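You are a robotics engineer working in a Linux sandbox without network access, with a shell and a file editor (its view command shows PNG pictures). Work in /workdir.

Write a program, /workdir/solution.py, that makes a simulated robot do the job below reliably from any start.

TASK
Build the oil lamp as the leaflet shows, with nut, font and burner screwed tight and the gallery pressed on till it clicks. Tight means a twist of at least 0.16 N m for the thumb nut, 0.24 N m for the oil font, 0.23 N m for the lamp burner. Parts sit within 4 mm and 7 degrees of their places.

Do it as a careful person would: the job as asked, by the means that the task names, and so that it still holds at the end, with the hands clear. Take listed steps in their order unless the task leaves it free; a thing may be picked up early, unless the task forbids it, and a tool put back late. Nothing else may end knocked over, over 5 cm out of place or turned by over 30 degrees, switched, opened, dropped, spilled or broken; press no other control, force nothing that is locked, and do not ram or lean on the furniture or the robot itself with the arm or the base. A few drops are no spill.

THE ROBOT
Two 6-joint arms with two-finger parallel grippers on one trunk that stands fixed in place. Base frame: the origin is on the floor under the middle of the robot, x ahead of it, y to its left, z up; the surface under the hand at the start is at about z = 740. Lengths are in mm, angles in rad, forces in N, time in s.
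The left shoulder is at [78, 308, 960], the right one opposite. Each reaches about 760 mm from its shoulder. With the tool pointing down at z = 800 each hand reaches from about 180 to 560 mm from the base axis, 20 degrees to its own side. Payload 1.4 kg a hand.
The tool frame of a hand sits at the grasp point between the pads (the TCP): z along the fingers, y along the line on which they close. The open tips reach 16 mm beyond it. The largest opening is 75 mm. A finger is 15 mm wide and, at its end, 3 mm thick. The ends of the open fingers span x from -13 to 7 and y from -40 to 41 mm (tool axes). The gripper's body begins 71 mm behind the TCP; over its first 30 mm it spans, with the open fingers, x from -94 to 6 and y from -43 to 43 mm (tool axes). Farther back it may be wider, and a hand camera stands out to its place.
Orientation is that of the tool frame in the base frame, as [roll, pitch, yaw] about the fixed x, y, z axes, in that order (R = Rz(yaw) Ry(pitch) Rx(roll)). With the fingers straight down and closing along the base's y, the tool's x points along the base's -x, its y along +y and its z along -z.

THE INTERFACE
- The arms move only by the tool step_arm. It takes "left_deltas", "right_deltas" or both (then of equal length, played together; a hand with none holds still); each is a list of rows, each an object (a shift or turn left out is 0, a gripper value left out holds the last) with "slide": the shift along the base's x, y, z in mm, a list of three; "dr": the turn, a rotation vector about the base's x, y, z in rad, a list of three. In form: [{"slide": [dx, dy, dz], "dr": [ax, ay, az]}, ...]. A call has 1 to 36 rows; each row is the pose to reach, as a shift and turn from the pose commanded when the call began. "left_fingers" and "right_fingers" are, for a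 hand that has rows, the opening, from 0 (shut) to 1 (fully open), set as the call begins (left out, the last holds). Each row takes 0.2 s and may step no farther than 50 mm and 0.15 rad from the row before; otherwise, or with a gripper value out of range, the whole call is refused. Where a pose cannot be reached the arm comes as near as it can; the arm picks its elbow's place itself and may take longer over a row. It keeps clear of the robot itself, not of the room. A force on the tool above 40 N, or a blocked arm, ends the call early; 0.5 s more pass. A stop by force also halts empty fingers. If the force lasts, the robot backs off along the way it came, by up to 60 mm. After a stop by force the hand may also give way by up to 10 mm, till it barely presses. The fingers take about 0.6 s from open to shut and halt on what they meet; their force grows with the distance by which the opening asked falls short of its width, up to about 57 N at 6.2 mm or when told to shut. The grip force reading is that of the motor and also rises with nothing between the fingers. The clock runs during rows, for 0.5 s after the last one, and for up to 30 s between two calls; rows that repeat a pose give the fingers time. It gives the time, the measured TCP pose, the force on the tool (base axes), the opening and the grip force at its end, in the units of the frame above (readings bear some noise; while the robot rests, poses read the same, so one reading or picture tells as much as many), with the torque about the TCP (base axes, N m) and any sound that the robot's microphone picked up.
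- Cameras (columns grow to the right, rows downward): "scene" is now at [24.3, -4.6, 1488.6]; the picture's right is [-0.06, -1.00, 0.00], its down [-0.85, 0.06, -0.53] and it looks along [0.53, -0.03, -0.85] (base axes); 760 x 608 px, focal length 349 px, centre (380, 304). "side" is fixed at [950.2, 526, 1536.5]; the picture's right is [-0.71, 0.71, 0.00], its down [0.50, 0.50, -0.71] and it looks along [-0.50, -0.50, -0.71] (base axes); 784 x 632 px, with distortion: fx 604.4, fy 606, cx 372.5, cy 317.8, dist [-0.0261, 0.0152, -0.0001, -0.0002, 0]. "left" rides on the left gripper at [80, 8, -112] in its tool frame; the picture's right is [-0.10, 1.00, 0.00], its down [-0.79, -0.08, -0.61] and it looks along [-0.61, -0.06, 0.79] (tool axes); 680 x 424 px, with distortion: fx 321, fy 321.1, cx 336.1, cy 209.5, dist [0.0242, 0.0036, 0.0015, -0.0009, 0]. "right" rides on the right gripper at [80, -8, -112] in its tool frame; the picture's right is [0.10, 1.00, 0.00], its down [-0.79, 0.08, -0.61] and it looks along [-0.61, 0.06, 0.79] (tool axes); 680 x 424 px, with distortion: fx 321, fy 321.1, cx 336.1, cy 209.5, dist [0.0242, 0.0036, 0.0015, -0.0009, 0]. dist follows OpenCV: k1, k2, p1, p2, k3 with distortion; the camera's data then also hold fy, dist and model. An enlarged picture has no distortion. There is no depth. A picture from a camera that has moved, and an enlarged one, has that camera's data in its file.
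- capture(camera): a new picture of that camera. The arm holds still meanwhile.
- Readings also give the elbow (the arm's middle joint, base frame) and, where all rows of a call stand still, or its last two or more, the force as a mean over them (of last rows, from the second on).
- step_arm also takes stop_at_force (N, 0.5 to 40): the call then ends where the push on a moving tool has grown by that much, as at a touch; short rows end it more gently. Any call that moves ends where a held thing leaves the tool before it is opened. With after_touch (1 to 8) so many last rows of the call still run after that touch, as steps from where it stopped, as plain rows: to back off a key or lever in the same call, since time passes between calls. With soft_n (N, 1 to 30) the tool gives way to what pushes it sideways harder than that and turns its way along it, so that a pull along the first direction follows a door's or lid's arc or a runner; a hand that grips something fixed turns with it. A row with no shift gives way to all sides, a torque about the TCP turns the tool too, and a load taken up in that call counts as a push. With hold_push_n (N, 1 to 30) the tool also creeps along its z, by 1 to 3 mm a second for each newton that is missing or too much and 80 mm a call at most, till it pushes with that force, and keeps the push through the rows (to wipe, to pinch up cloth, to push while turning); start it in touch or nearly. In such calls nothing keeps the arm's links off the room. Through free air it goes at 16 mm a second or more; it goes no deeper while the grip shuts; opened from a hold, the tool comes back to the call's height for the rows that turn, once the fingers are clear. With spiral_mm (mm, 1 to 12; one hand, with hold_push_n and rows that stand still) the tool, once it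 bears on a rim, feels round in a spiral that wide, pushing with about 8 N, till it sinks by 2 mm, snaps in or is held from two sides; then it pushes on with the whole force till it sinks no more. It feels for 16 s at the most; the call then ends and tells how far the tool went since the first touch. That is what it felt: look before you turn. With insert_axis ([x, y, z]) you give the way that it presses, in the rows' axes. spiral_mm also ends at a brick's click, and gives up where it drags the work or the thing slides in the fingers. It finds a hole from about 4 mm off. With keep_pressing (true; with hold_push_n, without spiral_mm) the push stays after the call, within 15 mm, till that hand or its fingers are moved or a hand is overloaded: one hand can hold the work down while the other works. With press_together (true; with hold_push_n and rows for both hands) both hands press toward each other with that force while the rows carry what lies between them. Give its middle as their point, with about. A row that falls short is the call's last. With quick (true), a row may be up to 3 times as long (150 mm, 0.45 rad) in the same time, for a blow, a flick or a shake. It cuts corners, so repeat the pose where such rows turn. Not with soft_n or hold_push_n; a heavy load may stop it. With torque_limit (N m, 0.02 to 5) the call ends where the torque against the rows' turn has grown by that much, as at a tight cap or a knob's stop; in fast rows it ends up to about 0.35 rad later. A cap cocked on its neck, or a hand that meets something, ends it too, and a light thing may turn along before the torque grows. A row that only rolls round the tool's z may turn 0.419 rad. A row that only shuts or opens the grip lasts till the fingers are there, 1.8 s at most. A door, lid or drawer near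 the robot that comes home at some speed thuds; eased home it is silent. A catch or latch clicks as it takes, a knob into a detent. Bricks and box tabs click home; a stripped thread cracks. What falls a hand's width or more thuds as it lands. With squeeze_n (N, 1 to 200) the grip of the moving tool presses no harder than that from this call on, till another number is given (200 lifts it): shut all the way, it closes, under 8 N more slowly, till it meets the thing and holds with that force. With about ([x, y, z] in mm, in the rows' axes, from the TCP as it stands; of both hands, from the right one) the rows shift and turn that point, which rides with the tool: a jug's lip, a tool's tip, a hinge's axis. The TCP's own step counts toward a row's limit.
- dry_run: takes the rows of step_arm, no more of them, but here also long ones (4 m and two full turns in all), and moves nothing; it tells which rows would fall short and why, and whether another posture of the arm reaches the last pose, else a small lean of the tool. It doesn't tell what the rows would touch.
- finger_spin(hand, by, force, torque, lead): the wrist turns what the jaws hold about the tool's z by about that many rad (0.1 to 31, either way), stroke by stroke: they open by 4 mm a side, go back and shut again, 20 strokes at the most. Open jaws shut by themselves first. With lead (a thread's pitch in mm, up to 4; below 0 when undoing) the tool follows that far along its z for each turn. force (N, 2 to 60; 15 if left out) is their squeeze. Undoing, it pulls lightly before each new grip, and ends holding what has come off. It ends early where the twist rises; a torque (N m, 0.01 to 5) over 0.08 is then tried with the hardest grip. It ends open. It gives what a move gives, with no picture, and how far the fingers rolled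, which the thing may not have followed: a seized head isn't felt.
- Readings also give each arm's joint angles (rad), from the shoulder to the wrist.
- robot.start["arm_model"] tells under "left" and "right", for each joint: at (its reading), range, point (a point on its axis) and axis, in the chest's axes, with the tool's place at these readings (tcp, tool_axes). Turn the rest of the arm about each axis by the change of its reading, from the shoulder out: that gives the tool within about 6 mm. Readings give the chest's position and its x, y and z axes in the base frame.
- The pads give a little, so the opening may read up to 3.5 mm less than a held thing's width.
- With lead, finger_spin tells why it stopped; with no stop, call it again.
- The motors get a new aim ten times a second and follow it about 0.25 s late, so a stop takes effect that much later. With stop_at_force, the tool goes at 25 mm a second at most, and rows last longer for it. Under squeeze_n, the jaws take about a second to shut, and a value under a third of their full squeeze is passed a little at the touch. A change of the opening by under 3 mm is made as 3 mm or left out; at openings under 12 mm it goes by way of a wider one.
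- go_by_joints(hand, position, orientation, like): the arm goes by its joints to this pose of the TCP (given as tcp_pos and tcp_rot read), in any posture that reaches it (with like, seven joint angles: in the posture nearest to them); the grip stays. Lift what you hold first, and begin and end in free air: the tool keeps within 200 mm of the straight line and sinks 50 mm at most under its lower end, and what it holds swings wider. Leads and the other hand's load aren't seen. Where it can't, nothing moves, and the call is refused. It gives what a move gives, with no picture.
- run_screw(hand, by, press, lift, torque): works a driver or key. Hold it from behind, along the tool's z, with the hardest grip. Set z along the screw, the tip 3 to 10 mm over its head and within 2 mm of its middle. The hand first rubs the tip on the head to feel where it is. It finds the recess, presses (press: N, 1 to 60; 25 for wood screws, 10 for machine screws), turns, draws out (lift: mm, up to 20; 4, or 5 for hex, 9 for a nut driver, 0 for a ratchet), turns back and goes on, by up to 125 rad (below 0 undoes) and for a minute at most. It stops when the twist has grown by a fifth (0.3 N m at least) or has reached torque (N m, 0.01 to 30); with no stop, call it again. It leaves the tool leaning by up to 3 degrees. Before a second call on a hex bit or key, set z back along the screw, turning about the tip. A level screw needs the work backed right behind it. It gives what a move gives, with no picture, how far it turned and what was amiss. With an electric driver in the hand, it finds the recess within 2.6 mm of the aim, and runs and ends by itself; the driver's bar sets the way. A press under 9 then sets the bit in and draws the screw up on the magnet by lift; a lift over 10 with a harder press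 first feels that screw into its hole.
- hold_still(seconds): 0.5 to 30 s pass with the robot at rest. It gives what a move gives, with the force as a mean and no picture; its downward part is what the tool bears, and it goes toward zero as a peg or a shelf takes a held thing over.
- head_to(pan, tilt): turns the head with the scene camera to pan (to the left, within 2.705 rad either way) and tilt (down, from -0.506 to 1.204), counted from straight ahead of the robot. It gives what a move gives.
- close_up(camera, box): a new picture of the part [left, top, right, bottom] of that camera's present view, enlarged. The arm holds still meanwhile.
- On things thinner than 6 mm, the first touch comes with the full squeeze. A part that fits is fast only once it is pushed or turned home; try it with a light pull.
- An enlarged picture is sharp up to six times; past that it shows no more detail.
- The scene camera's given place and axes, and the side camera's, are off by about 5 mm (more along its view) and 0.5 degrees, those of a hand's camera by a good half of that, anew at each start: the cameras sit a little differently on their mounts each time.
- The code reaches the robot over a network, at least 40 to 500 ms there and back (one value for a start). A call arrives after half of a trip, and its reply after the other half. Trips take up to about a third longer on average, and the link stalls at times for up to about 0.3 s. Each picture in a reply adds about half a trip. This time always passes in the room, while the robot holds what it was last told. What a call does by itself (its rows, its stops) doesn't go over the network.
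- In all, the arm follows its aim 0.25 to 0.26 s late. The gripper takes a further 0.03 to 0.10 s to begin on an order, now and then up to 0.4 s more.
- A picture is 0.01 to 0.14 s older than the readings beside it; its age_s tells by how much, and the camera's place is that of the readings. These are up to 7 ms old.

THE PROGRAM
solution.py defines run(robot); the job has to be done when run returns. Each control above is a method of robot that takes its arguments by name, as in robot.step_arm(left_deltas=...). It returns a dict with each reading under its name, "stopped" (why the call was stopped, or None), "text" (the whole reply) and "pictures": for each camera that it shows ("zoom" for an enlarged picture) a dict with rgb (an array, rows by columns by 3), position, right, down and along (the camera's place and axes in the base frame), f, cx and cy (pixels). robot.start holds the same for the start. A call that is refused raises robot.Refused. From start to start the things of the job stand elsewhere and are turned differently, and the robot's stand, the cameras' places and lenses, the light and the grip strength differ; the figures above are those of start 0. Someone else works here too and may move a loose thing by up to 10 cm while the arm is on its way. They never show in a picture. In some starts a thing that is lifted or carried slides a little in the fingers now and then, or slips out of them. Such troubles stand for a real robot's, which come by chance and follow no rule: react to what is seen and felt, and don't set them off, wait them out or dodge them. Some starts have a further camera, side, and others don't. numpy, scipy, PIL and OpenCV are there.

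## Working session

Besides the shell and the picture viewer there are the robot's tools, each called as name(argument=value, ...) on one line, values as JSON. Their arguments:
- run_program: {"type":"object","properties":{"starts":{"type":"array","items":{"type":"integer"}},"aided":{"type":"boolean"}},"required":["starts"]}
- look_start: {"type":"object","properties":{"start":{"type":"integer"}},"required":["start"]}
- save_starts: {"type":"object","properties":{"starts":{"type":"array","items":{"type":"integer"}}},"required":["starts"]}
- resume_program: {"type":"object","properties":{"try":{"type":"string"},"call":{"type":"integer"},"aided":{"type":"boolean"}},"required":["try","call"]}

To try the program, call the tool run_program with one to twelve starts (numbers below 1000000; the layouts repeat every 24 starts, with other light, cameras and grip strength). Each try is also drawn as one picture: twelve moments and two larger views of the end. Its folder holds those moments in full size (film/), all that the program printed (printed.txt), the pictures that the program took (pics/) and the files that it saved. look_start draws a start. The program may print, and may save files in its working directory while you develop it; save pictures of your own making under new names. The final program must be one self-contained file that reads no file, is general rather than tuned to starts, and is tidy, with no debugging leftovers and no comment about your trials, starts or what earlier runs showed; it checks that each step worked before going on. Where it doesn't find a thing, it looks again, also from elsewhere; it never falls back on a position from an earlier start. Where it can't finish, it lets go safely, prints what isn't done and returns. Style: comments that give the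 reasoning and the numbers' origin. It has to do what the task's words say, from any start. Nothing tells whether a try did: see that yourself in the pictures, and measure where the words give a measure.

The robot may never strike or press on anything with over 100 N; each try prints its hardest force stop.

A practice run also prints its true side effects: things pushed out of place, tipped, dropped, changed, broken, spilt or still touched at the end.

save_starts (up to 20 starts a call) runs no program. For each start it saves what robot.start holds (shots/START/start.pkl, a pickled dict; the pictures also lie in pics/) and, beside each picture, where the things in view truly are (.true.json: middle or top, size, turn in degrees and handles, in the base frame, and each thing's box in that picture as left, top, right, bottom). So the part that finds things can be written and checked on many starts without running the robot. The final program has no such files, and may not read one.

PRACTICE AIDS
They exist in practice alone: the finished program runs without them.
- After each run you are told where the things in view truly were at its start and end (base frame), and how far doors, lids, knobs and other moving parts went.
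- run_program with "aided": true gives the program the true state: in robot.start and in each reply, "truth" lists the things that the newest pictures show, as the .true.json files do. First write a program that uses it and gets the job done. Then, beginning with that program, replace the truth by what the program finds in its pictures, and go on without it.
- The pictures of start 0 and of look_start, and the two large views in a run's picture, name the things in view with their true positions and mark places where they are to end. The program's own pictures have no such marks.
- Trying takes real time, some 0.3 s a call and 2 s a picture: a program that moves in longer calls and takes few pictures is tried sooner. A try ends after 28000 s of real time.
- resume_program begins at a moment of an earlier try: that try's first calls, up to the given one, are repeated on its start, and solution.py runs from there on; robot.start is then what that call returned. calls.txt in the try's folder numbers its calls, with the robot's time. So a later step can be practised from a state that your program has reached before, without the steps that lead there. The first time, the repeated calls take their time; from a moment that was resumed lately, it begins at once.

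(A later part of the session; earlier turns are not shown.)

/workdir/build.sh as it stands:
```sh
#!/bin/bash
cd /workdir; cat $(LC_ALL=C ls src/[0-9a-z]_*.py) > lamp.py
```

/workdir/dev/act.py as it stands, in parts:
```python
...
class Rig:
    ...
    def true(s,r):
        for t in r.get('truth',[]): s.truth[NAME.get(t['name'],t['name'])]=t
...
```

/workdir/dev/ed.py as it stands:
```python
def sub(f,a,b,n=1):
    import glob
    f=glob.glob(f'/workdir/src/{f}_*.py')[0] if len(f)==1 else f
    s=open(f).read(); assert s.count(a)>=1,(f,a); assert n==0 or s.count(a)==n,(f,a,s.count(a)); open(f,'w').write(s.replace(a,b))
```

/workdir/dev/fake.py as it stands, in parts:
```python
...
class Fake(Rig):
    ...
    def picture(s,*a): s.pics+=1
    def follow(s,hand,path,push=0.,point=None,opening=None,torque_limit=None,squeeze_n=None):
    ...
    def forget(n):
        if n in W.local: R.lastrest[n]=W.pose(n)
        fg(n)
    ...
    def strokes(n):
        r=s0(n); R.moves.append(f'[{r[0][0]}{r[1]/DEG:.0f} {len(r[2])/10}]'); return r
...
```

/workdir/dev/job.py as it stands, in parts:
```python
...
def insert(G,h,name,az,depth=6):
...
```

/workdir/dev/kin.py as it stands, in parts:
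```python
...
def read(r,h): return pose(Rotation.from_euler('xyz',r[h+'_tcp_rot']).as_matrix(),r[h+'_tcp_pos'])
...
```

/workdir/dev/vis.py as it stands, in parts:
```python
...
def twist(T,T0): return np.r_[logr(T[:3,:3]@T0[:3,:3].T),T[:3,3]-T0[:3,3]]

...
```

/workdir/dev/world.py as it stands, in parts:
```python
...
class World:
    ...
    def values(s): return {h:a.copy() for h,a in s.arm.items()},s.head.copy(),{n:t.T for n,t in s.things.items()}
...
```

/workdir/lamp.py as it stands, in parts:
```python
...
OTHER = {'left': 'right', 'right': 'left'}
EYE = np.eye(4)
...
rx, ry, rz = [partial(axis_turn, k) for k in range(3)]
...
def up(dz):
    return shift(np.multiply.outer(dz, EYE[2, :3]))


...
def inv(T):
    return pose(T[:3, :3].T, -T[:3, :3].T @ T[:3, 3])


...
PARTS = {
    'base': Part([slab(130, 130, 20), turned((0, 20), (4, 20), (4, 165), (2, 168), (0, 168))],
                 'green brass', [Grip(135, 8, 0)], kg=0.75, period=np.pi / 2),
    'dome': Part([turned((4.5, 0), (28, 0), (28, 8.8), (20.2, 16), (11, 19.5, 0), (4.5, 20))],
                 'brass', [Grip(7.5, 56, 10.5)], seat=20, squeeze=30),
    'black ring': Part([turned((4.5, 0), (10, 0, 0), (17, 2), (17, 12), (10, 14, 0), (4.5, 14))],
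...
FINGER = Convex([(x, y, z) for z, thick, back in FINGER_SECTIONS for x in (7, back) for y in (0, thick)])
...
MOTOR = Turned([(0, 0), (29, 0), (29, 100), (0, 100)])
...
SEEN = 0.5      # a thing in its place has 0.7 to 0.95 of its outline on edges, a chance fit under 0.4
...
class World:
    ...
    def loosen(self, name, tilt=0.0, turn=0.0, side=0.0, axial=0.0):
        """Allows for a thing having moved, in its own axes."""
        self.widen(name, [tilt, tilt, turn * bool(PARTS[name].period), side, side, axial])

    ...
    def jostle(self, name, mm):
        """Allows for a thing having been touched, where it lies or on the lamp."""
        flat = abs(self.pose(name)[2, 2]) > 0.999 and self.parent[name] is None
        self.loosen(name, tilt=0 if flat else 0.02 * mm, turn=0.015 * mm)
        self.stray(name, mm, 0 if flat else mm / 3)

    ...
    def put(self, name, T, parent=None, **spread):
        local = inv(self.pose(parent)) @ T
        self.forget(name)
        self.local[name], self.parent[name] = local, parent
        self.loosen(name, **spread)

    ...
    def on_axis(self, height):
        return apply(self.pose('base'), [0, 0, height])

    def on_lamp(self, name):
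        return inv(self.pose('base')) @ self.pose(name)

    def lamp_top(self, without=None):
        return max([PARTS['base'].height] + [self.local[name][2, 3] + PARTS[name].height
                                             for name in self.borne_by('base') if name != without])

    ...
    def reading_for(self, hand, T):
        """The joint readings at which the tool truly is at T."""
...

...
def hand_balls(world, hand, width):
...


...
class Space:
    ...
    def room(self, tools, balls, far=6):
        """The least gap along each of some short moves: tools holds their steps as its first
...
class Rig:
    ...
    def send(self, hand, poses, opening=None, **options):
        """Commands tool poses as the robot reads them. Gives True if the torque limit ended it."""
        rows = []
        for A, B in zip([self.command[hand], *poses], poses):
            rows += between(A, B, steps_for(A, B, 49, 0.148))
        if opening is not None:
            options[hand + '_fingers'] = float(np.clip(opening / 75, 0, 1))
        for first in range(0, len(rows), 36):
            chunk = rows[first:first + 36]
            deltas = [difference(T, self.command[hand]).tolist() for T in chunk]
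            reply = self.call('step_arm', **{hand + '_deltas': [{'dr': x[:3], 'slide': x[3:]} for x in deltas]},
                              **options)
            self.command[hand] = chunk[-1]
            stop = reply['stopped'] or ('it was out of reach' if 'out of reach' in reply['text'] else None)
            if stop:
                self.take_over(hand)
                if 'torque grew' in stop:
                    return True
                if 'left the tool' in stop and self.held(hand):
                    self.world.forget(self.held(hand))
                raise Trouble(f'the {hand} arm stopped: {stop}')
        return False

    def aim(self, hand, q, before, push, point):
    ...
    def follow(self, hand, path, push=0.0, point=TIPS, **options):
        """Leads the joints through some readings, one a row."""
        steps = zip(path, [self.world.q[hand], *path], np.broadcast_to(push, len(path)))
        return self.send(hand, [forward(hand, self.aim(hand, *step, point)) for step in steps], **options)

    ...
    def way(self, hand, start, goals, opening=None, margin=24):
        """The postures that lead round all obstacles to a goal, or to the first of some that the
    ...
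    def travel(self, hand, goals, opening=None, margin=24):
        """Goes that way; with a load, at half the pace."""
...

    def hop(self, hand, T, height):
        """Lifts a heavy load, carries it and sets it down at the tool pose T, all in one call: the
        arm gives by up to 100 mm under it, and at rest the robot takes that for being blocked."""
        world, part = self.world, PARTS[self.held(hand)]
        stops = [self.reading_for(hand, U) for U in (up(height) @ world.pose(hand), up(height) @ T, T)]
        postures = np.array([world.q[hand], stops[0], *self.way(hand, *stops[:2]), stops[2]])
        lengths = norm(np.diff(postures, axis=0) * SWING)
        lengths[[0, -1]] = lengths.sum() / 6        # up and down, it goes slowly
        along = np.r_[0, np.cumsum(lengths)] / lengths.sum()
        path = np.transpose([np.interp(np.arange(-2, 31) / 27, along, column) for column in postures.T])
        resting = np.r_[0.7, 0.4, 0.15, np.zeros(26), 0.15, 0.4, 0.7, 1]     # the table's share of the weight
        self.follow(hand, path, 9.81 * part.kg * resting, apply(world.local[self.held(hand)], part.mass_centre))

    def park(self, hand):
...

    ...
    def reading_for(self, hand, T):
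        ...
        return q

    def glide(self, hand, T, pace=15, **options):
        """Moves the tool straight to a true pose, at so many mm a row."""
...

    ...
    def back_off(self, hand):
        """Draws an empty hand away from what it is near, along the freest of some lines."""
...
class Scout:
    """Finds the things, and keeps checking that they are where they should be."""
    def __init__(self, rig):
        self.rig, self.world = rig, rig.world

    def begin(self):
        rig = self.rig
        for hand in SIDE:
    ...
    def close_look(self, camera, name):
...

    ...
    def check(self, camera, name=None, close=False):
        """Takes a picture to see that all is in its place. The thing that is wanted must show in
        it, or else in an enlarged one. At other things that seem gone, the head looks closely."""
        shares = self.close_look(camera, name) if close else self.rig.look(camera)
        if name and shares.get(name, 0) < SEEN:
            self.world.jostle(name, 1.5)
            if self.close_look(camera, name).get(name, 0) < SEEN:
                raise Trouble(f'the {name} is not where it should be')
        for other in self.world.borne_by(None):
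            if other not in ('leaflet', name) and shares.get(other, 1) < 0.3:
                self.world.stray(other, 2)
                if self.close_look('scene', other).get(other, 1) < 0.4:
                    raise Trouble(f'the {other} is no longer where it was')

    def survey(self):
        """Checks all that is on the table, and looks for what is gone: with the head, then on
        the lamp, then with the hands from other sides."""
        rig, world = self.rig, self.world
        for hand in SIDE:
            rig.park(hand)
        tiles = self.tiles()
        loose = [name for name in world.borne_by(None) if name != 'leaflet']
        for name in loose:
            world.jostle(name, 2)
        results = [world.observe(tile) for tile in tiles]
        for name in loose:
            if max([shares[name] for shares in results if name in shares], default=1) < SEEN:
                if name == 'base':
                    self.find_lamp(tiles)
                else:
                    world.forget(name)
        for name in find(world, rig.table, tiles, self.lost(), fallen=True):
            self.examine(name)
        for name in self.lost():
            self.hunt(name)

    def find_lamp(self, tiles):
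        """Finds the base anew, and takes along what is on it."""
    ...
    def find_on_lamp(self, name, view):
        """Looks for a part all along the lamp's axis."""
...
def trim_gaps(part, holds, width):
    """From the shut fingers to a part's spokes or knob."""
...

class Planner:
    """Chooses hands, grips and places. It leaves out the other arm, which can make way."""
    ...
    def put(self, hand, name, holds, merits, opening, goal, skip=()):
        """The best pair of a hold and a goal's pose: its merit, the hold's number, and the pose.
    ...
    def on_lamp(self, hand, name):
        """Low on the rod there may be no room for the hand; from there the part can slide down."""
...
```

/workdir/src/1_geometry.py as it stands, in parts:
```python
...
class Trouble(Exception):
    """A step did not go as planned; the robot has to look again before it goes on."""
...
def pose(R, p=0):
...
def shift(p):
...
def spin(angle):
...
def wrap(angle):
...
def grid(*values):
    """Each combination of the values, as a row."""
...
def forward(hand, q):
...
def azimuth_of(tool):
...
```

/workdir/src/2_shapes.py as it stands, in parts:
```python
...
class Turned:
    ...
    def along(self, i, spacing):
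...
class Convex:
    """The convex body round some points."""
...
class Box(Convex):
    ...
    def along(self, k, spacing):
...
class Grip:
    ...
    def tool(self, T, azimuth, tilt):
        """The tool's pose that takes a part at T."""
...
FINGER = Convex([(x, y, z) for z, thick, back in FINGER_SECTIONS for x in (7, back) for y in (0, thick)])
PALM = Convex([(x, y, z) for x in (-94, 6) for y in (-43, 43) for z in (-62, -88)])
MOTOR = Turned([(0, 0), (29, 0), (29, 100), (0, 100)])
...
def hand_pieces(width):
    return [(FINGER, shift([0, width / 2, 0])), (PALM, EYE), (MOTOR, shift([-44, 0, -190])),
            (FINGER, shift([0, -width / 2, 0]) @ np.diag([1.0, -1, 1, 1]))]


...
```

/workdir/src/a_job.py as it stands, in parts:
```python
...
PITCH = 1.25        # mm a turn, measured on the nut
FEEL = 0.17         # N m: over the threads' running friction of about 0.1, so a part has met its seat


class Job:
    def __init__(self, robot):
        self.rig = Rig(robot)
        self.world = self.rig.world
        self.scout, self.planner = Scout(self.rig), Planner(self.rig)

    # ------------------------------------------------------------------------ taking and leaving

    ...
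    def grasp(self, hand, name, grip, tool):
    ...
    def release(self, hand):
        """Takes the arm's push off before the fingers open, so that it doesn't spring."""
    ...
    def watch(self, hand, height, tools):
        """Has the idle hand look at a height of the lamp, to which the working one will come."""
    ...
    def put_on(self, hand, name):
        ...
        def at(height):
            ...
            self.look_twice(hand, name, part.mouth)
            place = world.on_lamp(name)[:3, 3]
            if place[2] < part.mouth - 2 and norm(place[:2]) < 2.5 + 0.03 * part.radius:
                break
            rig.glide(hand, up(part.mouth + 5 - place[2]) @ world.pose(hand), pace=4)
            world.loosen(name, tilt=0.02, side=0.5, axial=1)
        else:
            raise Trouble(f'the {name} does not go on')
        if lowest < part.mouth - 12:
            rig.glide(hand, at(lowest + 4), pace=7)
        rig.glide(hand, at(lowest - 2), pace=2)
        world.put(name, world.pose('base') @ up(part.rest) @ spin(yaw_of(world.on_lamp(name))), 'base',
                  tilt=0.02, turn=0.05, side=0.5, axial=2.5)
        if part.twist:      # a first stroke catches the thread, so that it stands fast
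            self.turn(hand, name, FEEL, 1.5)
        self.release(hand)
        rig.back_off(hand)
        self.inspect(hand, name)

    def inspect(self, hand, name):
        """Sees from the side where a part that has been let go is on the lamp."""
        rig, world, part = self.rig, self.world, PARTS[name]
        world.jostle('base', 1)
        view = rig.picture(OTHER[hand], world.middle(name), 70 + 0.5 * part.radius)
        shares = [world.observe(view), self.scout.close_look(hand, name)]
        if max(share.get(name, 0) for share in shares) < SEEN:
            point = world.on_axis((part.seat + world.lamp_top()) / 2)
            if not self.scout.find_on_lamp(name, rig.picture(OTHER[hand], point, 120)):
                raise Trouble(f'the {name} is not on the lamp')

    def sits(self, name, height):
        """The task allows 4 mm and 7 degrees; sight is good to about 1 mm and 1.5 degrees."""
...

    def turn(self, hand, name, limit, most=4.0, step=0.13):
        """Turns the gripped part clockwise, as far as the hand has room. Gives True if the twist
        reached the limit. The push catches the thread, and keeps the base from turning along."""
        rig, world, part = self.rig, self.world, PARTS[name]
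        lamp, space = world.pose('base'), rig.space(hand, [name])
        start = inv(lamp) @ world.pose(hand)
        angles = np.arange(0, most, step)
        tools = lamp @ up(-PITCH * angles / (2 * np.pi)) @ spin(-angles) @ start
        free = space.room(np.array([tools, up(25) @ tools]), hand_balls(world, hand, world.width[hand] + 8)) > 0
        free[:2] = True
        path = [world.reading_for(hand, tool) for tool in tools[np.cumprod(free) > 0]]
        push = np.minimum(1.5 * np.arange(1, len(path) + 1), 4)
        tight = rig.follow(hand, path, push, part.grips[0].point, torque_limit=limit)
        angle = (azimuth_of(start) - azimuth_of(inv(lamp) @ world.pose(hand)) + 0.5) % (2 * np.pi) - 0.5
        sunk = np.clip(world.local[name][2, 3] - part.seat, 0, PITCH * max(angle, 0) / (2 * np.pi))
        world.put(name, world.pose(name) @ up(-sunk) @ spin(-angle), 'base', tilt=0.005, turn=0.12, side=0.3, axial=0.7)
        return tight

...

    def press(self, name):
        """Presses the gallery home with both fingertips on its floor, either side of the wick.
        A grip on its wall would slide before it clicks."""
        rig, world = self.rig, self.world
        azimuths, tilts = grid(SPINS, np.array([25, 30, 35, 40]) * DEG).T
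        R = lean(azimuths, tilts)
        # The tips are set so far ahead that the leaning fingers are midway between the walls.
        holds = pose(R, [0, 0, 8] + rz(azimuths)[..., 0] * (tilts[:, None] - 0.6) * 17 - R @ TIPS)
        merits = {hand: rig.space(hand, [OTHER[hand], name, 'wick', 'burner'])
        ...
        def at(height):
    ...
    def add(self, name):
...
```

```bash
cd /workdir; cat src/5_finder.py dev/wrap.py; cat dev/lg.sh dev/ed.py; cat solution.py
```

```text
# ---------------------------------------------------------------------------- looking for things

def tints(view):
    """Log red / green, log blue / green and log brightness of each pixel."""
    L = np.log(cv2.GaussianBlur(view.rgb, (0, 0), 1).astype(np.float32) + 8)
    return np.dstack([L[..., 0] - L[..., 1], L[..., 2] - L[..., 1], L.mean(2)])


def colour_masks(tint):
    """From tints taken against the table's, which rids them of light and colour cast. The bounds
    enclose what the materials measured under many lights. Steel and glass show the table's blue."""
    red, blue, bright = np.moveaxis(tint, 2, 0)
    return {'blue': np.hypot(red, blue) < 0.14,
            'pale': (np.hypot(red - 0.21, blue + 0.2) < 0.17) & (bright > -0.7),
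            'dark': (np.hypot(red - 0.12, blue + 0.1) < 0.22) & (bright < -0.3),
            'brass': (blue < -0.35) & (red > 0) & (red < -0.6 * blue),
            'copper': (blue < -0.15) & (red > np.maximum(0.35, -0.7 * blue)),
            'green': (blue < -0.1) & (red < -0.03),
            'wood': (np.hypot(red - 0.38, blue + 0.5) < 0.17) & (bright > -0.4)}


class Table:
    """The rectangle of the blue table top, as the head sees it."""

    def __init__(self, view):
        xs, ys = np.arange(100, 1200, 5.0), np.arange(-900, 1000, 5.0)
        xy = grid(xs, ys)
        X = apply(inv(view.stated), joined(xy, TABLE))
        tint = view.sample(tints(view), X)
        ahead = (np.abs(xy - [500, 0]) < [150, 350]).all(1)
        tint -= np.median(tint[ahead], 0)
        # Halfway between the table's blue and grey, which lies 0.4 lower on this scale.
        blue = (view.inside(X) & (tint[:, 1] - tint[:, 0] > -0.2)).reshape(len(xs), -1).astype(np.uint8)
        labels = cv2.connectedComponents(cv2.morphologyEx(blue, cv2.MORPH_OPEN, np.ones((5, 5))))[1].ravel()
        top = xy[labels == np.bincount(labels[ahead & (labels > 0)]).argmax()]
        middle, sides, angle = cv2.minAreaRect(top.astype(np.float32))
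        quarters = round(angle / 90)
        self.T = pose(rz((angle - 90 * quarters) * DEG), [*middle, TABLE])
        self.half = np.roll(sides, quarters) / 2

    def margin(self, xy):
        """How far points lie within the edges."""
        return (self.half - np.abs((xy - self.T[:2, 3]) @ self.T[:2, :2])).min(-1)

    def points(self, step, margin=0.0):
        """A grid over the part of it that an arm can reach."""
        xy = grid(*[np.linspace(margin - h, h - margin, int(2 * (h - margin) / step) + 2) for h in self.half])
        xy = xy @ self.T[:2, :2].T + self.T[:2, 3]
        return xy[np.minimum(distance('left', xy), distance('right', xy)) < 800]


def best_shift(view, eye, pieces, T, axes, reaches, maps=None, others=()):
    """Slides a thing from T along two axes of the room, to where it lies best on edges."""
    outline = Outline(view, pieces, inv(eye) @ T, others, most=50)
    if len(outline) < FEWEST_POINTS:
        return 0, T
    step = 2.5 * outline.X[:, 2].mean() / view.f[0]         # the width of a ridge in the edge maps
    shifts = grid(*[np.linspace(-r, r, 2 * int(r / step) + 1) for r in reaches]) @ axes
    score = outline.scan(shifts @ eye[:3, :3], maps)
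    return score.max(), shift(shifts[score.argmax()]) @ T


def turns_of(part, fallen):
    """The ways in which a part may be turned: upright, or also in each way that it can lie."""
    step = part.turn_step
    if part is PARTS['leaflet']:        # it faces the robot
        return list(rz(np.arange(-0.5, 0.5, step / 2)))
    turns = list(rz(np.arange(0, part.period, step))) if part.period and not part.trim else [rz(0)]
    if fallen and part.seat:
        for tilt in sorted({part.resting_tilt(k * DEG) for k in range(0, 91 if part.reversible else 181, 2)} - {0}):
            round_about = np.pi if part.reversible else 2 * np.pi
            turns += list(rz(np.arange(0, round_about, step / max(np.sin(tilt), 1e-3))) @ ry(tilt))
    return turns


class Search:
    """Looks in one picture for things whose places are not known."""

    def __init__(self, world, table, view):
        self.world, self.table, self.view = world, table, view
        self.eye = world.eye(view)
        self.back = inv(self.eye)

    @cached_property
    def colours(self):
        xy = self.table.points(15, 30)
        X = apply(self.back, joined(xy, TABLE))
        X = X[self.view.inside(X)]
        X = X[unhidden(X, self.screens())]
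        tint = tints(self.view)
        return colour_masks(tint - (np.median(self.view.sample(tint, X), 0) if len(X) else 0))

    def screens(self):
        return [piece for pieces in self.world.screens(self.view).values() for piece in pieces]

    def unexplained(self):
        """The pixels that show no known thing. The base is left in, as things may lie on it."""
        mask = np.ones(self.view.size[::-1], np.uint8)
        for name in [name for name in self.world.local if name != 'base' and not PARTS[name].glass]:
            X = apply(self.back @ self.world.pose(name), PARTS[name].skin[:, :3])
            X = X[self.view.inside(X, -20)]
            for uv, depth in zip(np.round(self.view.project(X)).astype(int).tolist(), X[:, 2]):
                cv2.circle(mask, uv, round(0.7 * PARTS[name].spacing * self.view.f[0] / depth), 0, -1)
        return mask

    def painted(self, part):
        return np.any([self.colours[colour] for colour in part.colours], 0)

    def candidates(self, name, fallen, cells, size, free):
        """The likeliest poses of a part within some square cells of the table."""
        part = PARTS[name]
        view = self.view.coarse(part, np.median(apply(self.back, joined(cells, TABLE))[:, 2]))
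        paint, free = [cv2.resize(mask, view.size.tolist(), interpolation=cv2.INTER_NEAREST)
                       for mask in (self.painted(part) * free, free)]
        maps = view.edge_maps * (cv2.dilate(paint, np.ones((7, 7))) * free)
        floors = [(xy, TABLE) for xy in cells]
        if fallen and 'base' in self.world.local:
            plate = self.world.pose('base')[:2, 3]
            floors += [(xy, TABLE + 20) for xy in cells if norm(xy - plate) < 70 + size / 2]
        turns, found = turns_of(part, fallen), []
        for xy, floor in floors:
            span = np.array([-1, 1]) * (size / 2 + part.reach)
            box = grid(xy[0] + span, xy[1] + span, [floor, floor + part.height])
            uv = view.project(apply(self.back, box)).clip(0, view.size).astype(int)
            (left, top), (right, bottom) = uv.min(0), uv.max(0)
            scale = view.f[0] / norm(self.eye[:3, 3] - [*xy, floor])
            if paint[top:bottom, left:right].sum() > 0.2 * (part.radius * scale) ** 2:
                found += [(*best_shift(view, self.eye, part.body, part.lying(R, xy, floor), EYE[:2, :3],
                                       [0.55 * size] * 2, maps), self, floor) for R in turns]
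        return found

    def polish(self, name, T, floor):
        """Fits a part that lies on a floor to the edges near it."""
        part, screens = PARTS[name], self.screens()
        free = [2, 3, 4] if abs(T[2, 2]) > 0.999 else [0, 1, 2, 3, 4]
        coarse = self.view.coarse(part, (self.back @ T)[2, 3])
        for view, tolerance in [(coarse, 2.5), (coarse, 1.5)] + [(self.view, t) for t in TOLERANCES[1:]]:
            outline = Outline(view, part.body, self.back @ T, screens)
            if len(outline) < FEWEST_POINTS:
                break
            _, information, pull = outline.match(tolerance)
            centre = apply(T, part.mass_centre)
            B = np.linalg.solve(twists(T[:3, 3], self.eye[:3, :3]), twists(centre))[:, free]
            damping = np.diag(np.array([100, 100, 100, 0.04, 0.04])[free])      # 0.1 rad and 5 mm a step
            x = np.zeros(6)
            x[free] = np.linalg.solve(B.T @ information @ B + damping, B.T @ pull)
            T = part.lying(rot(x[:3]) @ T[:3, :3], centre[:2] + x[3:5], floor)
        return T

    def turn_trim(self, name, T):
        """Turns a part about its axis till its spokes or its knob lie on edges."""
        part = PARTS[name]

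        def fit(angle):
            seen = self.back @ T @ spin(angle)
            outline = Outline(self.view, part.trim, seen, placed(part.body, seen))
            return outline.scan(np.zeros((1, 3)))[0] * min(len(outline), 25) if len(outline) else 0

        return T @ spin(max(np.arange(0, part.period, 3 * DEG), key=fit)) if part.trim else T

    def quality(self, name, T):
        """From 0 to 1: the share of the outline that lies on edges, cut down if little of the
        part shows or if it has the wrong colour."""
        part, screens, seen = PARTS[name], self.screens(), self.back @ T
        outline = Outline(self.view, part.body, seen, screens)
        X, normal = apply(seen, part.skin[:, :3]), part.skin[:, 3:] @ seen[:3, :3].T
        X = (X + 0.2 * normal)[(unit(X) * normal).sum(1) < -0.3]
        X = X[unhidden(X, placed(part.pieces, seen))]
        shown = self.view.inside(X) & unhidden(X, screens)
        if len(outline) < FEWEST_POINTS or not shown.any():
            return 0
        painted = self.view.sample(self.painted(part), X[shown]).mean()
        return outline.match(1.3)[0] * min(1, painted / 0.7) * min(1, shown.mean() / 0.6)


def find(world, table, views, names, fallen=False, near=None, within=0, least=0.55):
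    """Looks for things on the table, all over it or within so many mm of a point, and enters those
    that it finds in the world. Gives their qualities."""
    searches = [Search(world, table, view) for view in views]
    # Within a cell this size, a thing is seen from nearly the same side.
    size = 0.13 * (searches[0].eye[2, 3] - TABLE)
    cells = table.points(size, size / 2)
    if near is not None:
        cells = cells[norm(cells - near[:2]) < within + size]
    X = joined(cells, TABLE + 20)
    off_centre = np.array([np.abs(s.view.project(apply(s.back, X)) / s.view.size - 0.5).max(1) for s in searches])
    shares = [cells[(off_centre.argmin(0) == k) & (off_centre[k] < 0.5)] for k in range(len(searches))]
    found = {}
    # A small or faint outline can fit a detail of a large thing, so those have the first claim.
    # The last round tries many more places for what is still missing.
    large = [name for name in names if PARTS[name].reach > 20 and not PARTS[name].glass]
    for wanted, tries in ((large, 4), (names, 4), (names, 15)):
        masks, shortlist = [search.unexplained() for search in searches], []
        for name in [name for name in wanted if name not in found]:
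            rough = [candidate for search, share, mask in zip(searches, shares, masks) if len(share)
                     for candidate in search.candidates(name, fallen, share, size, mask)]
            kept = []
            for score, T, search, floor in sorted(rough, key=lambda candidate: -candidate[0]):
                if score < 0.12 or len(kept) == tries * (3 if fallen else 1):
                    break
                if all(norm(T[:3, 3] - U[:3, 3]) > 10 or T[:3, 2] @ U[:3, 2] < 0.9 for U in kept):
                    kept.append(T)
                    T = search.polish(name, T, floor)
                    shortlist.append((search.quality(name, T), name, T, search))
        shortlist.sort(key=lambda entry: -entry[0] * PARTS[entry[1]].reach ** 0.3)
        for quality, name, T, search in shortlist:
            if name not in found and quality > least and search.quality(name, T) > least:
                found[name] = quality, search
                flat = abs(T[2, 2]) > 0.999
                world.put(name, search.turn_trim(name, T), turn=0.1, tilt=0 if flat else 0.1)
                world.stray(name, 15, 0.2 if flat else 2)
    for search in searches:
        world.observe(search.view, [name for name in found if found[name][1] is search])
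    return {name: quality for name, (quality, _) in found.items()}


"""dev wrapper round lamp.py: logs, snapshots, checkpoints"""
import os; os.environ['OPENBLAS_NUM_THREADS']='1'
import sys,pickle,copy,traceback,time,importlib.util,shutil
shutil.copy('/workdir/lamp.py','lamp_used.py')
spec=importlib.util.spec_from_file_location('lamp','lamp_used.py'); lamp=importlib.util.module_from_spec(spec); sys.modules['lamp']=lamp; spec.loader.exec_module(lamp)
from lamp import *
np.set_printoptions(precision=1,suppress=True,linewidth=200); cv2.setNumThreads(1)
NAME={'lamp base':'base','foot dome':'dome','black ring':'black ring','lamp stem':'stem','brass ring':'brass ring','glass bead':'bead','brass cup':'cup','shade holder':'holder','round wick':'wick','flame spreader':'spreader','glass chimney':'chimney','lamp shade':'shade','shade crown':'crown','thumb nut':'nut','oil font':'font','lamp burner':'burner'}
class S: calls=0; pics=0; truth={}; t=0; job=None; stop=None; hook=None; cpu=0
LOG=open('log.txt','w'); SNAP=open('snaps.pkl','wb')
def log(*a): print(f'{S.calls:4d} {S.t:5.0f}',*a,file=LOG,flush=True)
def where(skip=2):
    return '/'.join(f.name for f in traceback.extract_stack()[:-skip] if 'lamp_used' in f.filename and f.name not in('attempt','build','run','<listcomp>','<lambda>'))
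class Spy:
    def __init__(s,robot): s.r=robot; s.start=robot.start; s.Refused=robot.Refused
    def __getattr__(s,k):
        def f(**kw):
            S.calls+=1; r=getattr(s.r,k)(**kw); S.t=r.get('time_s',S.t); S.pics+=len(r.get('pictures') or {})
            for t in r.get('truth',[]): S.truth[NAME.get(t['name'],t['name'])]=t
            if k=='step_arm':
                h='left' if 'left_deltas' in kw else 'right'; extra=[l for l in r['text'].split('\n') if l and not l.startswith(('left_','right_','time','chest','head','left joints','right joints','truth'))]
                log('  mv',h[0],len(kw[h+'_deltas']),where(),'F',np.array(r[h+'_force']),'Mz',r[h+'_ft_torque'][2],'w',r[h+'_grip_width'],r[h+'_grasp_force'],*extra)
            return r
        return f
def terr(W,n):
    t=S.truth.get(n)
    if t is None or n not in W.local: return ''
    return f"err {W.middle(n)-t['centre']} tilt {tilt_of(W.pose(n))/DEG:.1f}/{t['tilt']}"
def light(W):
    c=copy.copy(W); c.P=W.P.astype(np.float32)
    for k in('error','local','parent','q','width','play'): setattr(c,k,copy.deepcopy(getattr(W,k)))
    return c
def patch(cls,name):
    def deco(f):
        old=getattr(cls,name); setattr(cls,name,lambda *a,**k:f(old,*a,**k))
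    return deco
@patch(Rig,'picture')
def _(old,s,*a,**k):
    v=old(s,*a,**k); v.number=S.calls; return v
@patch(World,'observe')
def _(old,W,view,names=None,least=1):
    b=light(W); r=old(W,view,names,least); w=where(); a=light(W); a.P=None
    pickle.dump(dict(n=S.calls,pic=view.number,cam=view.camera,tag=w,W=b,after=a,names=names,shares=r,truth=dict(S.truth)),SNAP); SNAP.flush()
    d={n:W.middle(n)-b.middle(n) for n in r}
    log(f'LOOK#{view.number}',view.camera,w,' '.join(f'{n[:5]}:{x:.2f}' for n,x in r.items()),'| max move',max([(round(float(norm(x)),1),n) for n,x in d.items()],default=''),*[f'| {n} {np.round(W.on_lamp(n)[:3,3],1)} {W.on_lamp(n)[:2,2]/DEG}' for n in r if W.parent[n] in SIDE and n!='base' and norm(W.on_lamp(n)[:2,3])<30])
    return r
@patch(Job,'pick')
def _(old,J,n,plan):
    H=despun(plan.hold); log('PICK',n,plan.hand,f'tilt {np.arctan2(H[0,2],-H[2,2])/DEG:.0f} merit {plan.merit:.1f} rise {plan.rise:.0f}',J.world.pose(n)[:3,3],terr(J.world,n)); old(J,n,plan)
    log('HELD',n,(J.world.local[n]@plan.hold)[:3,3],rotvec((J.world.local[n]@plan.hold)[:3,:3])/DEG,terr(J.world,n))
@patch(Rig,'settle')
def _(old,R,h,T,point,within,tries=6):
    c=S.calls; old(R,h,T,point,within,tries); log('  settled',S.calls-c,apply(T,point)-apply(R.world.pose(h),point),'bias',R.bias[h]*1e3)
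@patch(Job,'turn')
def _(old,J,h,n,limit,*a):
    a0=azimuth_of(J.world.pose(h)); r=old(J,h,n,limit,*a); t=S.truth.get(n,{}); b=S.truth.get('base',{})
    log('TURN',n,limit,r,f'{(a0-azimuth_of(J.world.pose(h))+.5)%(2*np.pi)-.5:.2f} z {J.world.local[n][2,3]:.1f} yaw {yaw_of(J.world.pose(n))/DEG:.0f} true',t.get('foot_top_z'),t.get('yaw'),'base',b.get('centre'),b.get('yaw'),b.get('tilt')); return r
@patch(Job,'inspect')
def _(old,J,h,n):
    old(J,h,n); T=J.world.on_lamp(n); log('SITS',n,T[:3,3]-[0,0,PARTS[n].seat],T[:2,2]/DEG,terr(J.world,n),'base',terr(J.world,'base'))
@patch(Job,'attempt')
def _(old,J,step,*a):
    r=old(J,step,*a); tag=a[0] if a else step.__name__; log('==== DONE' if r else '==== FAILED',tag,f'cpu {time.process_time():.0f}')
    robot,J.rig.robot=J.rig.robot,None; rep=J.rig.reply; J.rig.reply={k:v for k,v in rep.items() if k!='pictures'}
    lens=J.rig.lens; J.rig.lens={c:View(v.camera,v.stated,v.f,v.c,v.rgb[...,:0]) for c,v in lens.items()}
    pickle.dump((J,S.calls),open(f'cp_{tag}.pkl','wb')); J.rig.robot=robot
    if tag==S.stop: raise SystemExit
    return r
def say(*a):
    if a[0].startswith('Trouble'):
        w='/'.join(f.name for f in traceback.extract_tb(sys.exc_info()[2])[1:] if 'lamp_used' in f.filename); print(S.calls,*a,'@',w); log('!!!!',*a,'@',w)
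    elif not a[0].endswith('is on.'): print(*a)
lamp.print=say
def go(robot,stop=None,resume=None):
    S.stop=stop
    try:
        if resume is None: return lamp.run(Spy(robot))
        J,S.calls=pickle.load(open(resume,'rb')); J.rig.robot=Spy(robot); J.rig.note(robot.start); tag=resume.split('cp_')[1][:-4]
        for h in SIDE: J.rig.take_over(h)
        if tag=='prepare': J.attempt(J.site_base)
        for n in ORDER[ORDER.index(tag)+1 if tag in ORDER else 0:]:
            if not J.attempt(J.add,n): break
        J.attempt(J.finish)
    except SystemExit: pass
    finally: print('calls',S.calls,'t',S.t)
#!/bin/bash
# lg.sh RUN from to : compact log
awk -v a=$2 -v b=$3 '$1>=a && $1<=b' /workdir/runs/$1/log.txt | sed -E 's#/follow/send/call##; s/stops so far: [0-9]+//; s/; the commanded pose is now the measured one//; s/ +/ /g' | cut -c1-${4:-200}
def sub(f,a,b,n=1):
    import glob
    f=glob.glob(f'/workdir/src/{f}_*.py')[0] if len(f)==1 else f
    s=open(f).read(); assert s.count(a)>=1,(f,a); assert n==0 or s.count(a)==n,(f,a,s.count(a)); open(f,'w').write(s.replace(a,b))
import sys; sys.path.insert(0,'/workdir/dev')
import wrap
def run(robot): wrap.go(robot)
```

```bash
cd /workdir; cat > /tmp/e1.py <<'EOF'
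import sys; sys.path.insert(0,'/workdir/dev')
from ed import sub
sub('a','''FEEL = 0.17         # N m: over the threads' running friction of about 0.1, so a part has met its seat
''','''SEATED = 0.12       # N m over the running friction, which wavers by 0.08: the part has met its seat
SLIPPING = 7        # steps of 0.2 rad on the seat; the twist grows by 0.05 N m or more in each
''')
sub('a','''        self.scout, self.planner = Scout(self.rig), Planner(self.rig)
''','''        self.scout, self.planner = Scout(self.rig), Planner(self.rig)
        self.felt = []      # the torques that were read while the latest part was turned
''')
sub('a','''        if lowest < part.mouth - 12:
            rig.glide(hand, at(lowest + 4), pace=7)
        rig.glide(hand, at(lowest - 2), pace=2)
''','''        self.lower(hand, name, at, lowest)
''')
sub('a','''            self.turn(hand, name, FEEL, 1.5)
        self.release(hand)
        rig.back_off(hand)
        self.inspect(hand, name)
''','''            self.felt = []
            self.turn(hand, name, 1.55)
        self.release(hand)
        rig.back_off(hand)
        self.inspect(hand, name)

    def lower(self, hand, name, at, lowest):
        """Leads a part down in short legs. Where it catches, as on the end of the rod's thread,
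        it is wiggled under a light push, more widely each time."""
        rig, world = self.rig, self.world
        angles = np.linspace(0, np.pi, 19)[1:]
        petals = np.sin(3 * angles)[:, None] * rz(angles)[..., 0]
        height, width = world.on_lamp(name)[2, 3], 2
        while height > lowest + 4 and width < 6:
            goal = max(height - 20, lowest - 2)
            rig.glide(hand, at(goal), pace=5)
            height = world.on_lamp(name)[2, 3]
            if height > goal + 6:
                rig.follow(hand, [rig.reading_for(hand, tool) for tool in shift(width * petals) @ at(height - 3)])
                width += 1
        rig.glide(hand, at(lowest - 2), pace=2)
''')
sub('a','''            point = world.on_axis((part.seat + world.lamp_top()) / 2)
            if not self.scout.find_on_lamp(name, rig.picture(OTHER[hand], point, 120)):
''','''            height = (part.seat + world.lamp_top()) / 2
            self.watch(hand, height, [world.pose(hand)])
            if not self.scout.find_on_lamp(name, rig.picture(OTHER[hand], world.on_axis(height), 120)):
''')
s=open('/workdir/src/a_job.py').read()
a=s.index("    def turn(self, hand"); b=s.index("    def press(self")
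new='''    def twist(self):
        """The latest torque less the friction of joints and thread. That shows in the first 16
        readings, or 8 rad, as the shortest thread runs free for 19."""
        return self.felt[-1] - np.median(self.felt[:16]) if self.felt else 0

    def turn(self, hand, name, most=4.0):
        """Turns the gripped part clockwise as far as the hand has room, and tells if it got tight.
        It aims a quarter over the twist that is asked; if the fingers slip, just that will do.
        A push of 4 N catches the thread, and keeps the base from turning along."""
        rig, world, part = self.rig, self.world, PARTS[name]
        lamp, space = world.pose('base'), rig.space(hand, [name])
        start = inv(lamp) @ world.pose(hand)
        angles = np.arange(0.1, most, 0.1)
        tools = lamp @ up(-PITCH * angles / (2 * np.pi)) @ spin(-angles) @ start
        free = space.room(np.array([tools, up(25) @ tools]), hand_balls(world, hand, world.width[hand] + 8)) > 0
        free[:2] = True
        path = [world.reading_for(hand, tool) for tool in tools[np.cumprod(free) > 0]]
        twists, tight = [], False
        while path and len(twists) < SLIPPING and not tight:
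            rows = 2 if self.twist() > SEATED else 5
            rig.follow(hand, path[:rows], 4, part.grips[0].point)
            path = path[rows:]
            self.felt.append(rig.reply[hand + '_ft_torque'][2])
            twists = [*twists, self.twist()] if self.twist() > SEATED else []
            enough = part.twist if len(twists) == SLIPPING else 1.25 * part.twist + 0.03
            tight = len(twists) > 1 and max(twists[1:]) > enough
        angle = (azimuth_of(start) - azimuth_of(inv(lamp) @ world.pose(hand)) + 0.5) % (2 * np.pi) - 0.5
        sunk = np.clip(world.local[name][2, 3] - part.seat, 0, PITCH * max(angle, 0) / (2 * np.pi))
        world.put(name, world.pose(name) @ up(-sunk) @ spin(-angle), 'base', tilt=0.005, turn=0.12, side=0.3, axial=0.7)
        return tight

    def screw(self, name):
        """Runs a part down stroke by stroke till it is tight."""
        rig, world, part = self.rig, self.world, PARTS[name]
        grip = part.grips[0]
        hand, tilt, azimuths = self.planner.strokes(name)
        clear = 17 if part.trim else 3      # the open fingers have to pass over the burner's knob

        def aim(azimuth, height=0):
            return up(height) @ grip.tool(world.pose(name), azimuth, tilt)

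        def start():
            return azimuths[np.argmax(trim_gaps(part, inv(world.pose(name)) @ aim(azimuths), grip.width) > 5)]

        rig.park(OTHER[hand])
        rig.travel(hand, rig.reading_for(hand, aim(start(), 25)), grip.opening)
        for _ in range(30):
            world.jostle('base', 1.5)
            self.scout.check(hand, name)
            azimuth = start()
            rig.glide(hand, aim(azimuth, clear))
            self.grasp(hand, name, grip, aim(azimuth))
            tight = self.turn(hand, name)
            self.release(hand)
            if tight:
                break
            now = azimuths.mean() + wrap(azimuth_of(world.pose(hand)) - azimuths.mean())
            rig.glide(hand, aim(now, clear))
            arc = np.linspace(now, start(), int(abs(start() - now) / 0.13) + 2)[1:]
            rig.follow(hand, [rig.reading_for(hand, tool) for tool in aim(arc, clear)])
        else:
            raise Trouble(f'the {name} does not get tight')
        rig.back_off(hand)
        self.watch(hand, part.seat, [world.pose(hand)])
        world.loosen(name, axial=2)
        self.inspect(hand, name)
        if not self.sits(name, part.seat):
            raise Trouble(f'the {name} jams short of its seat')

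'''
open('/workdir/src/a_job.py','w').write(s[:a]+new+s[b:])
# rig: no torque limit any more
sub('7','''        """Commands tool poses as the robot reads them. Gives True if the torque limit ended it."""''','''        """Commands tool poses as the robot reads them."""''')
sub('7','''                if 'torque grew' in stop:
                    return True
''','')
sub('7','''                raise Trouble(f'the {hand} arm stopped: {stop}')
        return False
''','''                raise Trouble(f'the {hand} arm stopped: {stop}')
''')
sub('7','''        return self.send(hand, [forward(''','''        self.send(hand, [forward(''')
sub('7','''*self.way(hand, *stops[:2]), stops[2]])''','''*self.way(hand, *stops[:2], margin=45), stops[2]])''')
sub('2',"kg=0.75","kg=0.8")
# doubted things
sub('8','''        self.rig, self.world = rig, rig.world

    def begin''','''        self.rig, self.world = rig, rig.world
        self.doubted = set()        # they seem gone, but are kept clear of till the next survey

    def begin''')
sub('8','''            if self.close_look(camera, name).get(name, 0) < SEEN:
                raise''','''            if self.close_look(camera, name).get(name, 0) < SEEN:
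                self.doubted.add(name)
                raise''')
sub('8','''                if self.close_look('scene', other).get(other, 1) < 0.4:
                    raise''','''                if self.close_look('scene', other).get(other, 1) < 0.4:
                    self.doubted.add(other)
                    raise''')
sub('8','''            if max([shares[name] for shares in results if name in shares], default=1) < SEEN:
                if name == 'base':
                    self.find_lamp(tiles)
                else:
                    world.forget(name)
''','''            share = max([shares[name] for shares in results if name in shares], default=1)
            if share < SEEN or name in self.doubted:
                if name == 'base':
                    self.find_lamp(tiles)
                else:
                    world.forget(name)
        self.doubted.clear()
''')
# finger slide
sub('2','''PALM = Convex(''','''SLIDE = Convex(grid([-95, -40], [0, 25], [-62, -46]))
PALM = Convex(''')
sub('2','''    return [(FINGER, shift([0, width / 2, 0])), (PALM, EYE), (MOTOR, shift([-44, 0, -190])),
            (FINGER, shift([0, -width / 2, 0]) @ np.diag([1.0, -1, 1, 1]))]
''','''    sides = [np.diag([1.0, side, 1, 1]) @ shift([0, width / 2, 0]) for side in (1, -1)]
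    return [(PALM, EYE), (MOTOR, shift([-44, 0, -190]))] + [(shape, T) for shape in (FINGER, SLIDE) for T in sides]
''')
EOF
python3 /tmp/e1.py && ./build.sh; cat dev/fake.py | head -80; grep -n "torque_limit\|FEEL" -r src dev/fake.py dev/wrap.py; python3 - <<'EOF'
import json,glob
f=sorted(glob.glob('/workdir/shots/5/pics/*scene*.true.json'))[0]
for t in json.load(open(f)) if isinstance(json.load(open(f)),list) else json.load(open(f)).values(): print(t)
EOF
```

```text
"""planning dry runs: perfect sight, perfect arms"""
from h import *
import lamp,types
LAY=pickle.load(open('/workdir/dev/layouts.pkl','rb'))
def shuffled(st,seed):
    T,tT,half=LAY[st]; T=dict(T); rng=np.random.default_rng(seed); pool=np.array([LAY[k][0][n][:2,3] for k in LAY for n in LAY[k][0] if n not in('leaflet','base')])
    tb=Table.__new__(Table); tb.T,tb.half=tT,half; done=['base','leaflet']
    for n in sorted([n for n in T if n not in done],key=lambda n:-PARTS[n].radius):
        while True:
            xy=pool[rng.integers(len(pool))]+rng.normal(0,12,2)
            if tb.margin(xy)>PARTS[n].radius+10 and min(distance(h,xy) for h in SIDE)<692 and all(part_gaps(PARTS[o],T[o],np.array([[[*xy,750,0.]]]),200)[0]>PARTS[n].radius+GAP for o in done): break
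        T[n]=pose(rz(rng.uniform(0,6.3)),[*xy,TABLE]); done.append(n)
    return T,tT,half
GAP=25
class Fake(Rig):
    def __init__(s,lay,verbose):
        T,tT,half=lay; s.world=W=World(MOUNT); s.table=Table.__new__(Table); s.table.T,s.table.half=tT,half
        s.bias={h:np.zeros(6) for h in SIDE}; s.calibrated=set(); s.clicked=False; s.t=0; s.pics=0; s.verbose=verbose; s.turned={}; s.gripw=0; s.notes=[]
        s.lens={h:View(h,EYE,np.array([321.,321]),np.array([336.,209]),np.zeros((424,680,3),np.uint8)) for h in SIDE}
        for h in SIDE: W.move_arm(h,PARKED.copy()); W.width[h]=75
        for n in T: W.put(n,T[n])
        W.observe=lambda view,names=None,least=1:{n:0.9 for n in W.local}
    def picture(s,*a): s.pics+=1
    def follow(s,hand,path,push=0.,point=None,opening=None,torque_limit=None,squeeze_n=None):
        W=s.world
        if opening is not None: W.width[hand]=s.gripw if opening==0 else min(75,opening)
        path=np.array(path); s.t+=0.2*len(path)+1
        if not in_range(path,0.0).all(): s.notes.append('RANGE '+s.step)
        if np.max(push)>15: s.clicked=True
        if np.abs(np.diff(np.vstack([W.q[hand],path]),axis=0)).max()>0.45: s.notes.append('JUMP '+s.step)
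        near=[n for n in W.local if W.parent[n]!=hand and (n==s.step or n==s.target)]+(['wick','burner'] if s.step=='gallery' else [])
        g=s.space(hand,near).clearance(path,hand_balls(W,hand,W.width[hand]),5,True).min()
        if g<-1: s.notes.append(f'HIT {s.step} {g:.1f} {sys._getframe(1).f_code.co_name}/{sys._getframe(2).f_code.co_name}/{sys._getframe(3).f_code.co_name}')
        if torque_limit:
            left=PARTS[s.step].rest-PARTS[s.step].seat; left=left/1.25*2*np.pi-s.turned.get(s.step,0); step=0.13 if torque_limit==FEEL else 0.05
            k=int(max(left,0.2)/step)+1; stop=k<len(path); path=path[:k+1]; s.turned[s.step]=s.turned.get(s.step,0)+step*(len(path)-1); s.strokes+=1
            W.move_arm(hand,path[-1]); return stop
        W.move_arm(hand,path[-1]); return False
def make(lay,verbose=False):
    J=Job.__new__(Job); J.rig=R=Fake(lay,verbose); J.world=W=R.world; J.scout=Scout(R); J.planner=Planner(R); R.step=R.target='prep'; R.strokes=0; R.moves=[]
    J.scout.begin=lambda:None; R.lastrest={}
    def survey():
        for h in SIDE: R.park(h)
        for n in J.scout.lost():
            T=R.lastrest[n]; P=PARTS[n]; t=tilt_of(T); r=P.resting_tilt(t); ax=unit(np.cross([0,0,1.],T[:3,2]))
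            W.put(n,P.lying(rot(ax*(r-t))@T[:3,:3],apply(T,P.mass_centre)[:2])); R.moves.append(f'{n}:{t/DEG:.0f}>{r/DEG:.0f}')
    J.scout.survey=survey; fg=W.forget
    def forget(n):
        if n in W.local: R.lastrest[n]=W.pose(n)
        fg(n)
    W.forget=forget
    g0=J.grasp
    def grasp(h,n,grip,tool): R.gripw=grip.width-1; g0(h,n,grip,tool)
    J.grasp=grasp; p0=J.pick
    def pick(n,plan):
        R.target=n; H=despun(plan.hold); tilt=np.arctan2(H[0,2],-H[2,2])/DEG
        R.moves.append(f'{n[:5]}/{plan.hand[0]}{tilt:.0f}'+(f'({plan.merit:.0f})' if plan.merit<6 else '')); p0(n,plan)
    J.pick=pick; a0=J.add
    def add(n): R.step=n; a0(n)
    J.add=add; s0=J.planner.strokes
    def strokes(n):
        r=s0(n); R.moves.append(f'[{r[0][0]}{r[1]/DEG:.0f} {len(r[2])/10}]'); return r
    J.planner.strokes=strokes
    return J
import traceback
def quiet(*a):
    if 'Trouble' in a[0]:
        tb=traceback.extract_tb(sys.exc_info()[2]); m=a[0]+' @'+'/'.join(f'{f.name}:{f.lineno}' for f in tb[1:])
        if m not in SAID: print('   ',m); SAID.append(m)
lamp.print=quiet; SAID=[]
if __name__=='__main__':
    for a in sys.argv[1:]:
        st,*seed=map(int,a.split(':')); J=make(shuffled(st,seed[0]) if seed else LAY[st]); t0=time.process_time(); SAID.clear(); left=J.build(); R=J.rig
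        print(a,'LEFT' if left else 'ok',left[:1],f'cpu {time.process_time()-t0:.0f} robot {R.t:.0f}s pics {R.pics} strokes {R.strokes} site',J.planner.lane[1],' '.join(R.moves),sorted(set(R.notes)),flush=True)
dev/fake.py:24:    def follow(s,hand,path,push=0.,point=None,opening=None,torque_limit=None,squeeze_n=None):
dev/fake.py:34:        if torque_limit:
dev/fake.py:35:            left=PARTS[s.step].rest-PARTS[s.step].seat; left=left/1.25*2*np.pi-s.turned.get(s.step,0); step=0.13 if torque_limit==FEEL else 0.05
0.0
[{'name': 'lamp base', 'centre': [394.0, 198.0, 824.0], 'size': [130.0, 130.0, 168.0], 'yaw': 125.0, 'tilt': 0, 'foot_top_z': [740.0, 908.0], 'box': [320, 254, 389, 328]}, {'name': 'foot dome', 'centre': [289.0, 373.0, 750.0], 'size': [56.0, 53.0, 20.0], 'yaw': -148.0, 'tilt': 0, 'foot_top_z': [740.0, 760.0], 'box': [253, 303, 279, 326]}, {'name': 'black ring', 'centre': [277.0, 23.0, 747.0], 'size': [34.0, 32.0, 14.0], 'yaw': -145.0, 'tilt': 0, 'foot_top_z': [740.0, 754.0], 'box': [405, 355, 421, 371]}, {'name': 'lamp stem', 'centre': [251.0, 228.0, 759.0], 'size': [40.0, 38.0, 38.0], 'yaw': -100.0, 'tilt': 0, 'foot_top_z': [740.0, 778.0], 'box': [309, 336, 328, 355]}, {'name': 'brass ring', 'centre': [388.0, 394.0, 746.0], 'size': [28.0, 27.0, 12.0], 'yaw': 110.0, 'tilt': 0, 'foot_top_z': [740.0, 752.0], 'box': [270, 271, 282, 282]}, {'name': 'glass bead', 'centre': [353.0, 22.0, 752.0], 'size': [38.0, 36.0, 24.0], 'yaw': -118.0, 'tilt': 0, 'foot_top_z': [740.0, 764.0], 'box': [414, 322, 432, 340]}, {'name': 'brass cup', 'centre': [243.0, -72.0, 747.0], 'size': [50.0, 48.0, 15.0], 'yaw': -126.0, 'tilt': 0, 'foot_top_z': [740.0, 755.0], 'box': [442, 378, 467, 404]}, {'name': 'shade holder', 'centre': [547.0, -111.0, 753.0], 'size': [126.0, 126.0, 26.0], 'yaw':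 175.0, 'tilt': 0, 'foot_top_z': [740.0, 766.0], 'box': [471, 257, 494, 295]}, {'name': 'round wick', 'centre': [336.0, 577.0, 752.0], 'size': [18.0, 17.0, 24.0], 'yaw': 78.0, 'tilt': 0, 'foot_top_z': [740.0, 764.0], 'box': [190, 268, 202, 279]}, {'name': 'flame spreader', 'centre': [449.0, -140.0, 754.0], 'size': [18.0, 18.0, 28.0], 'yaw': -104.0, 'tilt': 0, 'foot_top_z': [740.0, 768.0], 'box': [500, 307, 509, 316]}, {'name': 'glass chimney', 'centre': [267.0, 479.0, 796.0], 'size': [46.0, 46.0, 112.0], 'yaw': 179.0, 'tilt': 0, 'foot_top_z': [740.0, 852.0], 'box': [192, 279, 229, 318]}, {'name': 'lamp shade', 'centre': [652.0, 465.0, 778.0], 'size': [114.0, 114.0, 76.0], 'yaw': -114.0, 'tilt': 0, 'foot_top_z': [740.0, 816.0], 'box': [272, 165, 315, 210]}, {'name': 'shade crown', 'centre': [421.0, -62.0, 749.0], 'size': [59.0, 58.0, 19.0], 'yaw': -96.0, 'tilt': 0, 'foot_top_z': [740.0, 759.0], 'box': [453, 302, 480, 328]}, {'name': 'thumb nut', 'centre': [356.0, 508.0, 746.0], 'size': [28.0, 27.0, 12.0], 'yaw': -43.0, 'tilt': 0, 'foot_top_z': [740.0, 752.0], 'box': [220, 269, 234, 281]}, {'name': 'oil font', 'centre': [587.0, 188.0, 776.0], 'size': [72.0, 72.0, 72.0], 'yaw': -54.0, 'tilt': 0, 'foot_top_z': [740.0, 812.0], 'box': [368, 213, 397, 242]}, {'name': 'lamp burner', 'centre': [334.0, -48.0, 760.0], 'size': [51.0, 40.0, 41.0], 'yaw': -179.0, 'tilt': 0, 'foot_top_z': [740.0, 781.0], 'box': [442, 336, 462, 360]}]
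```

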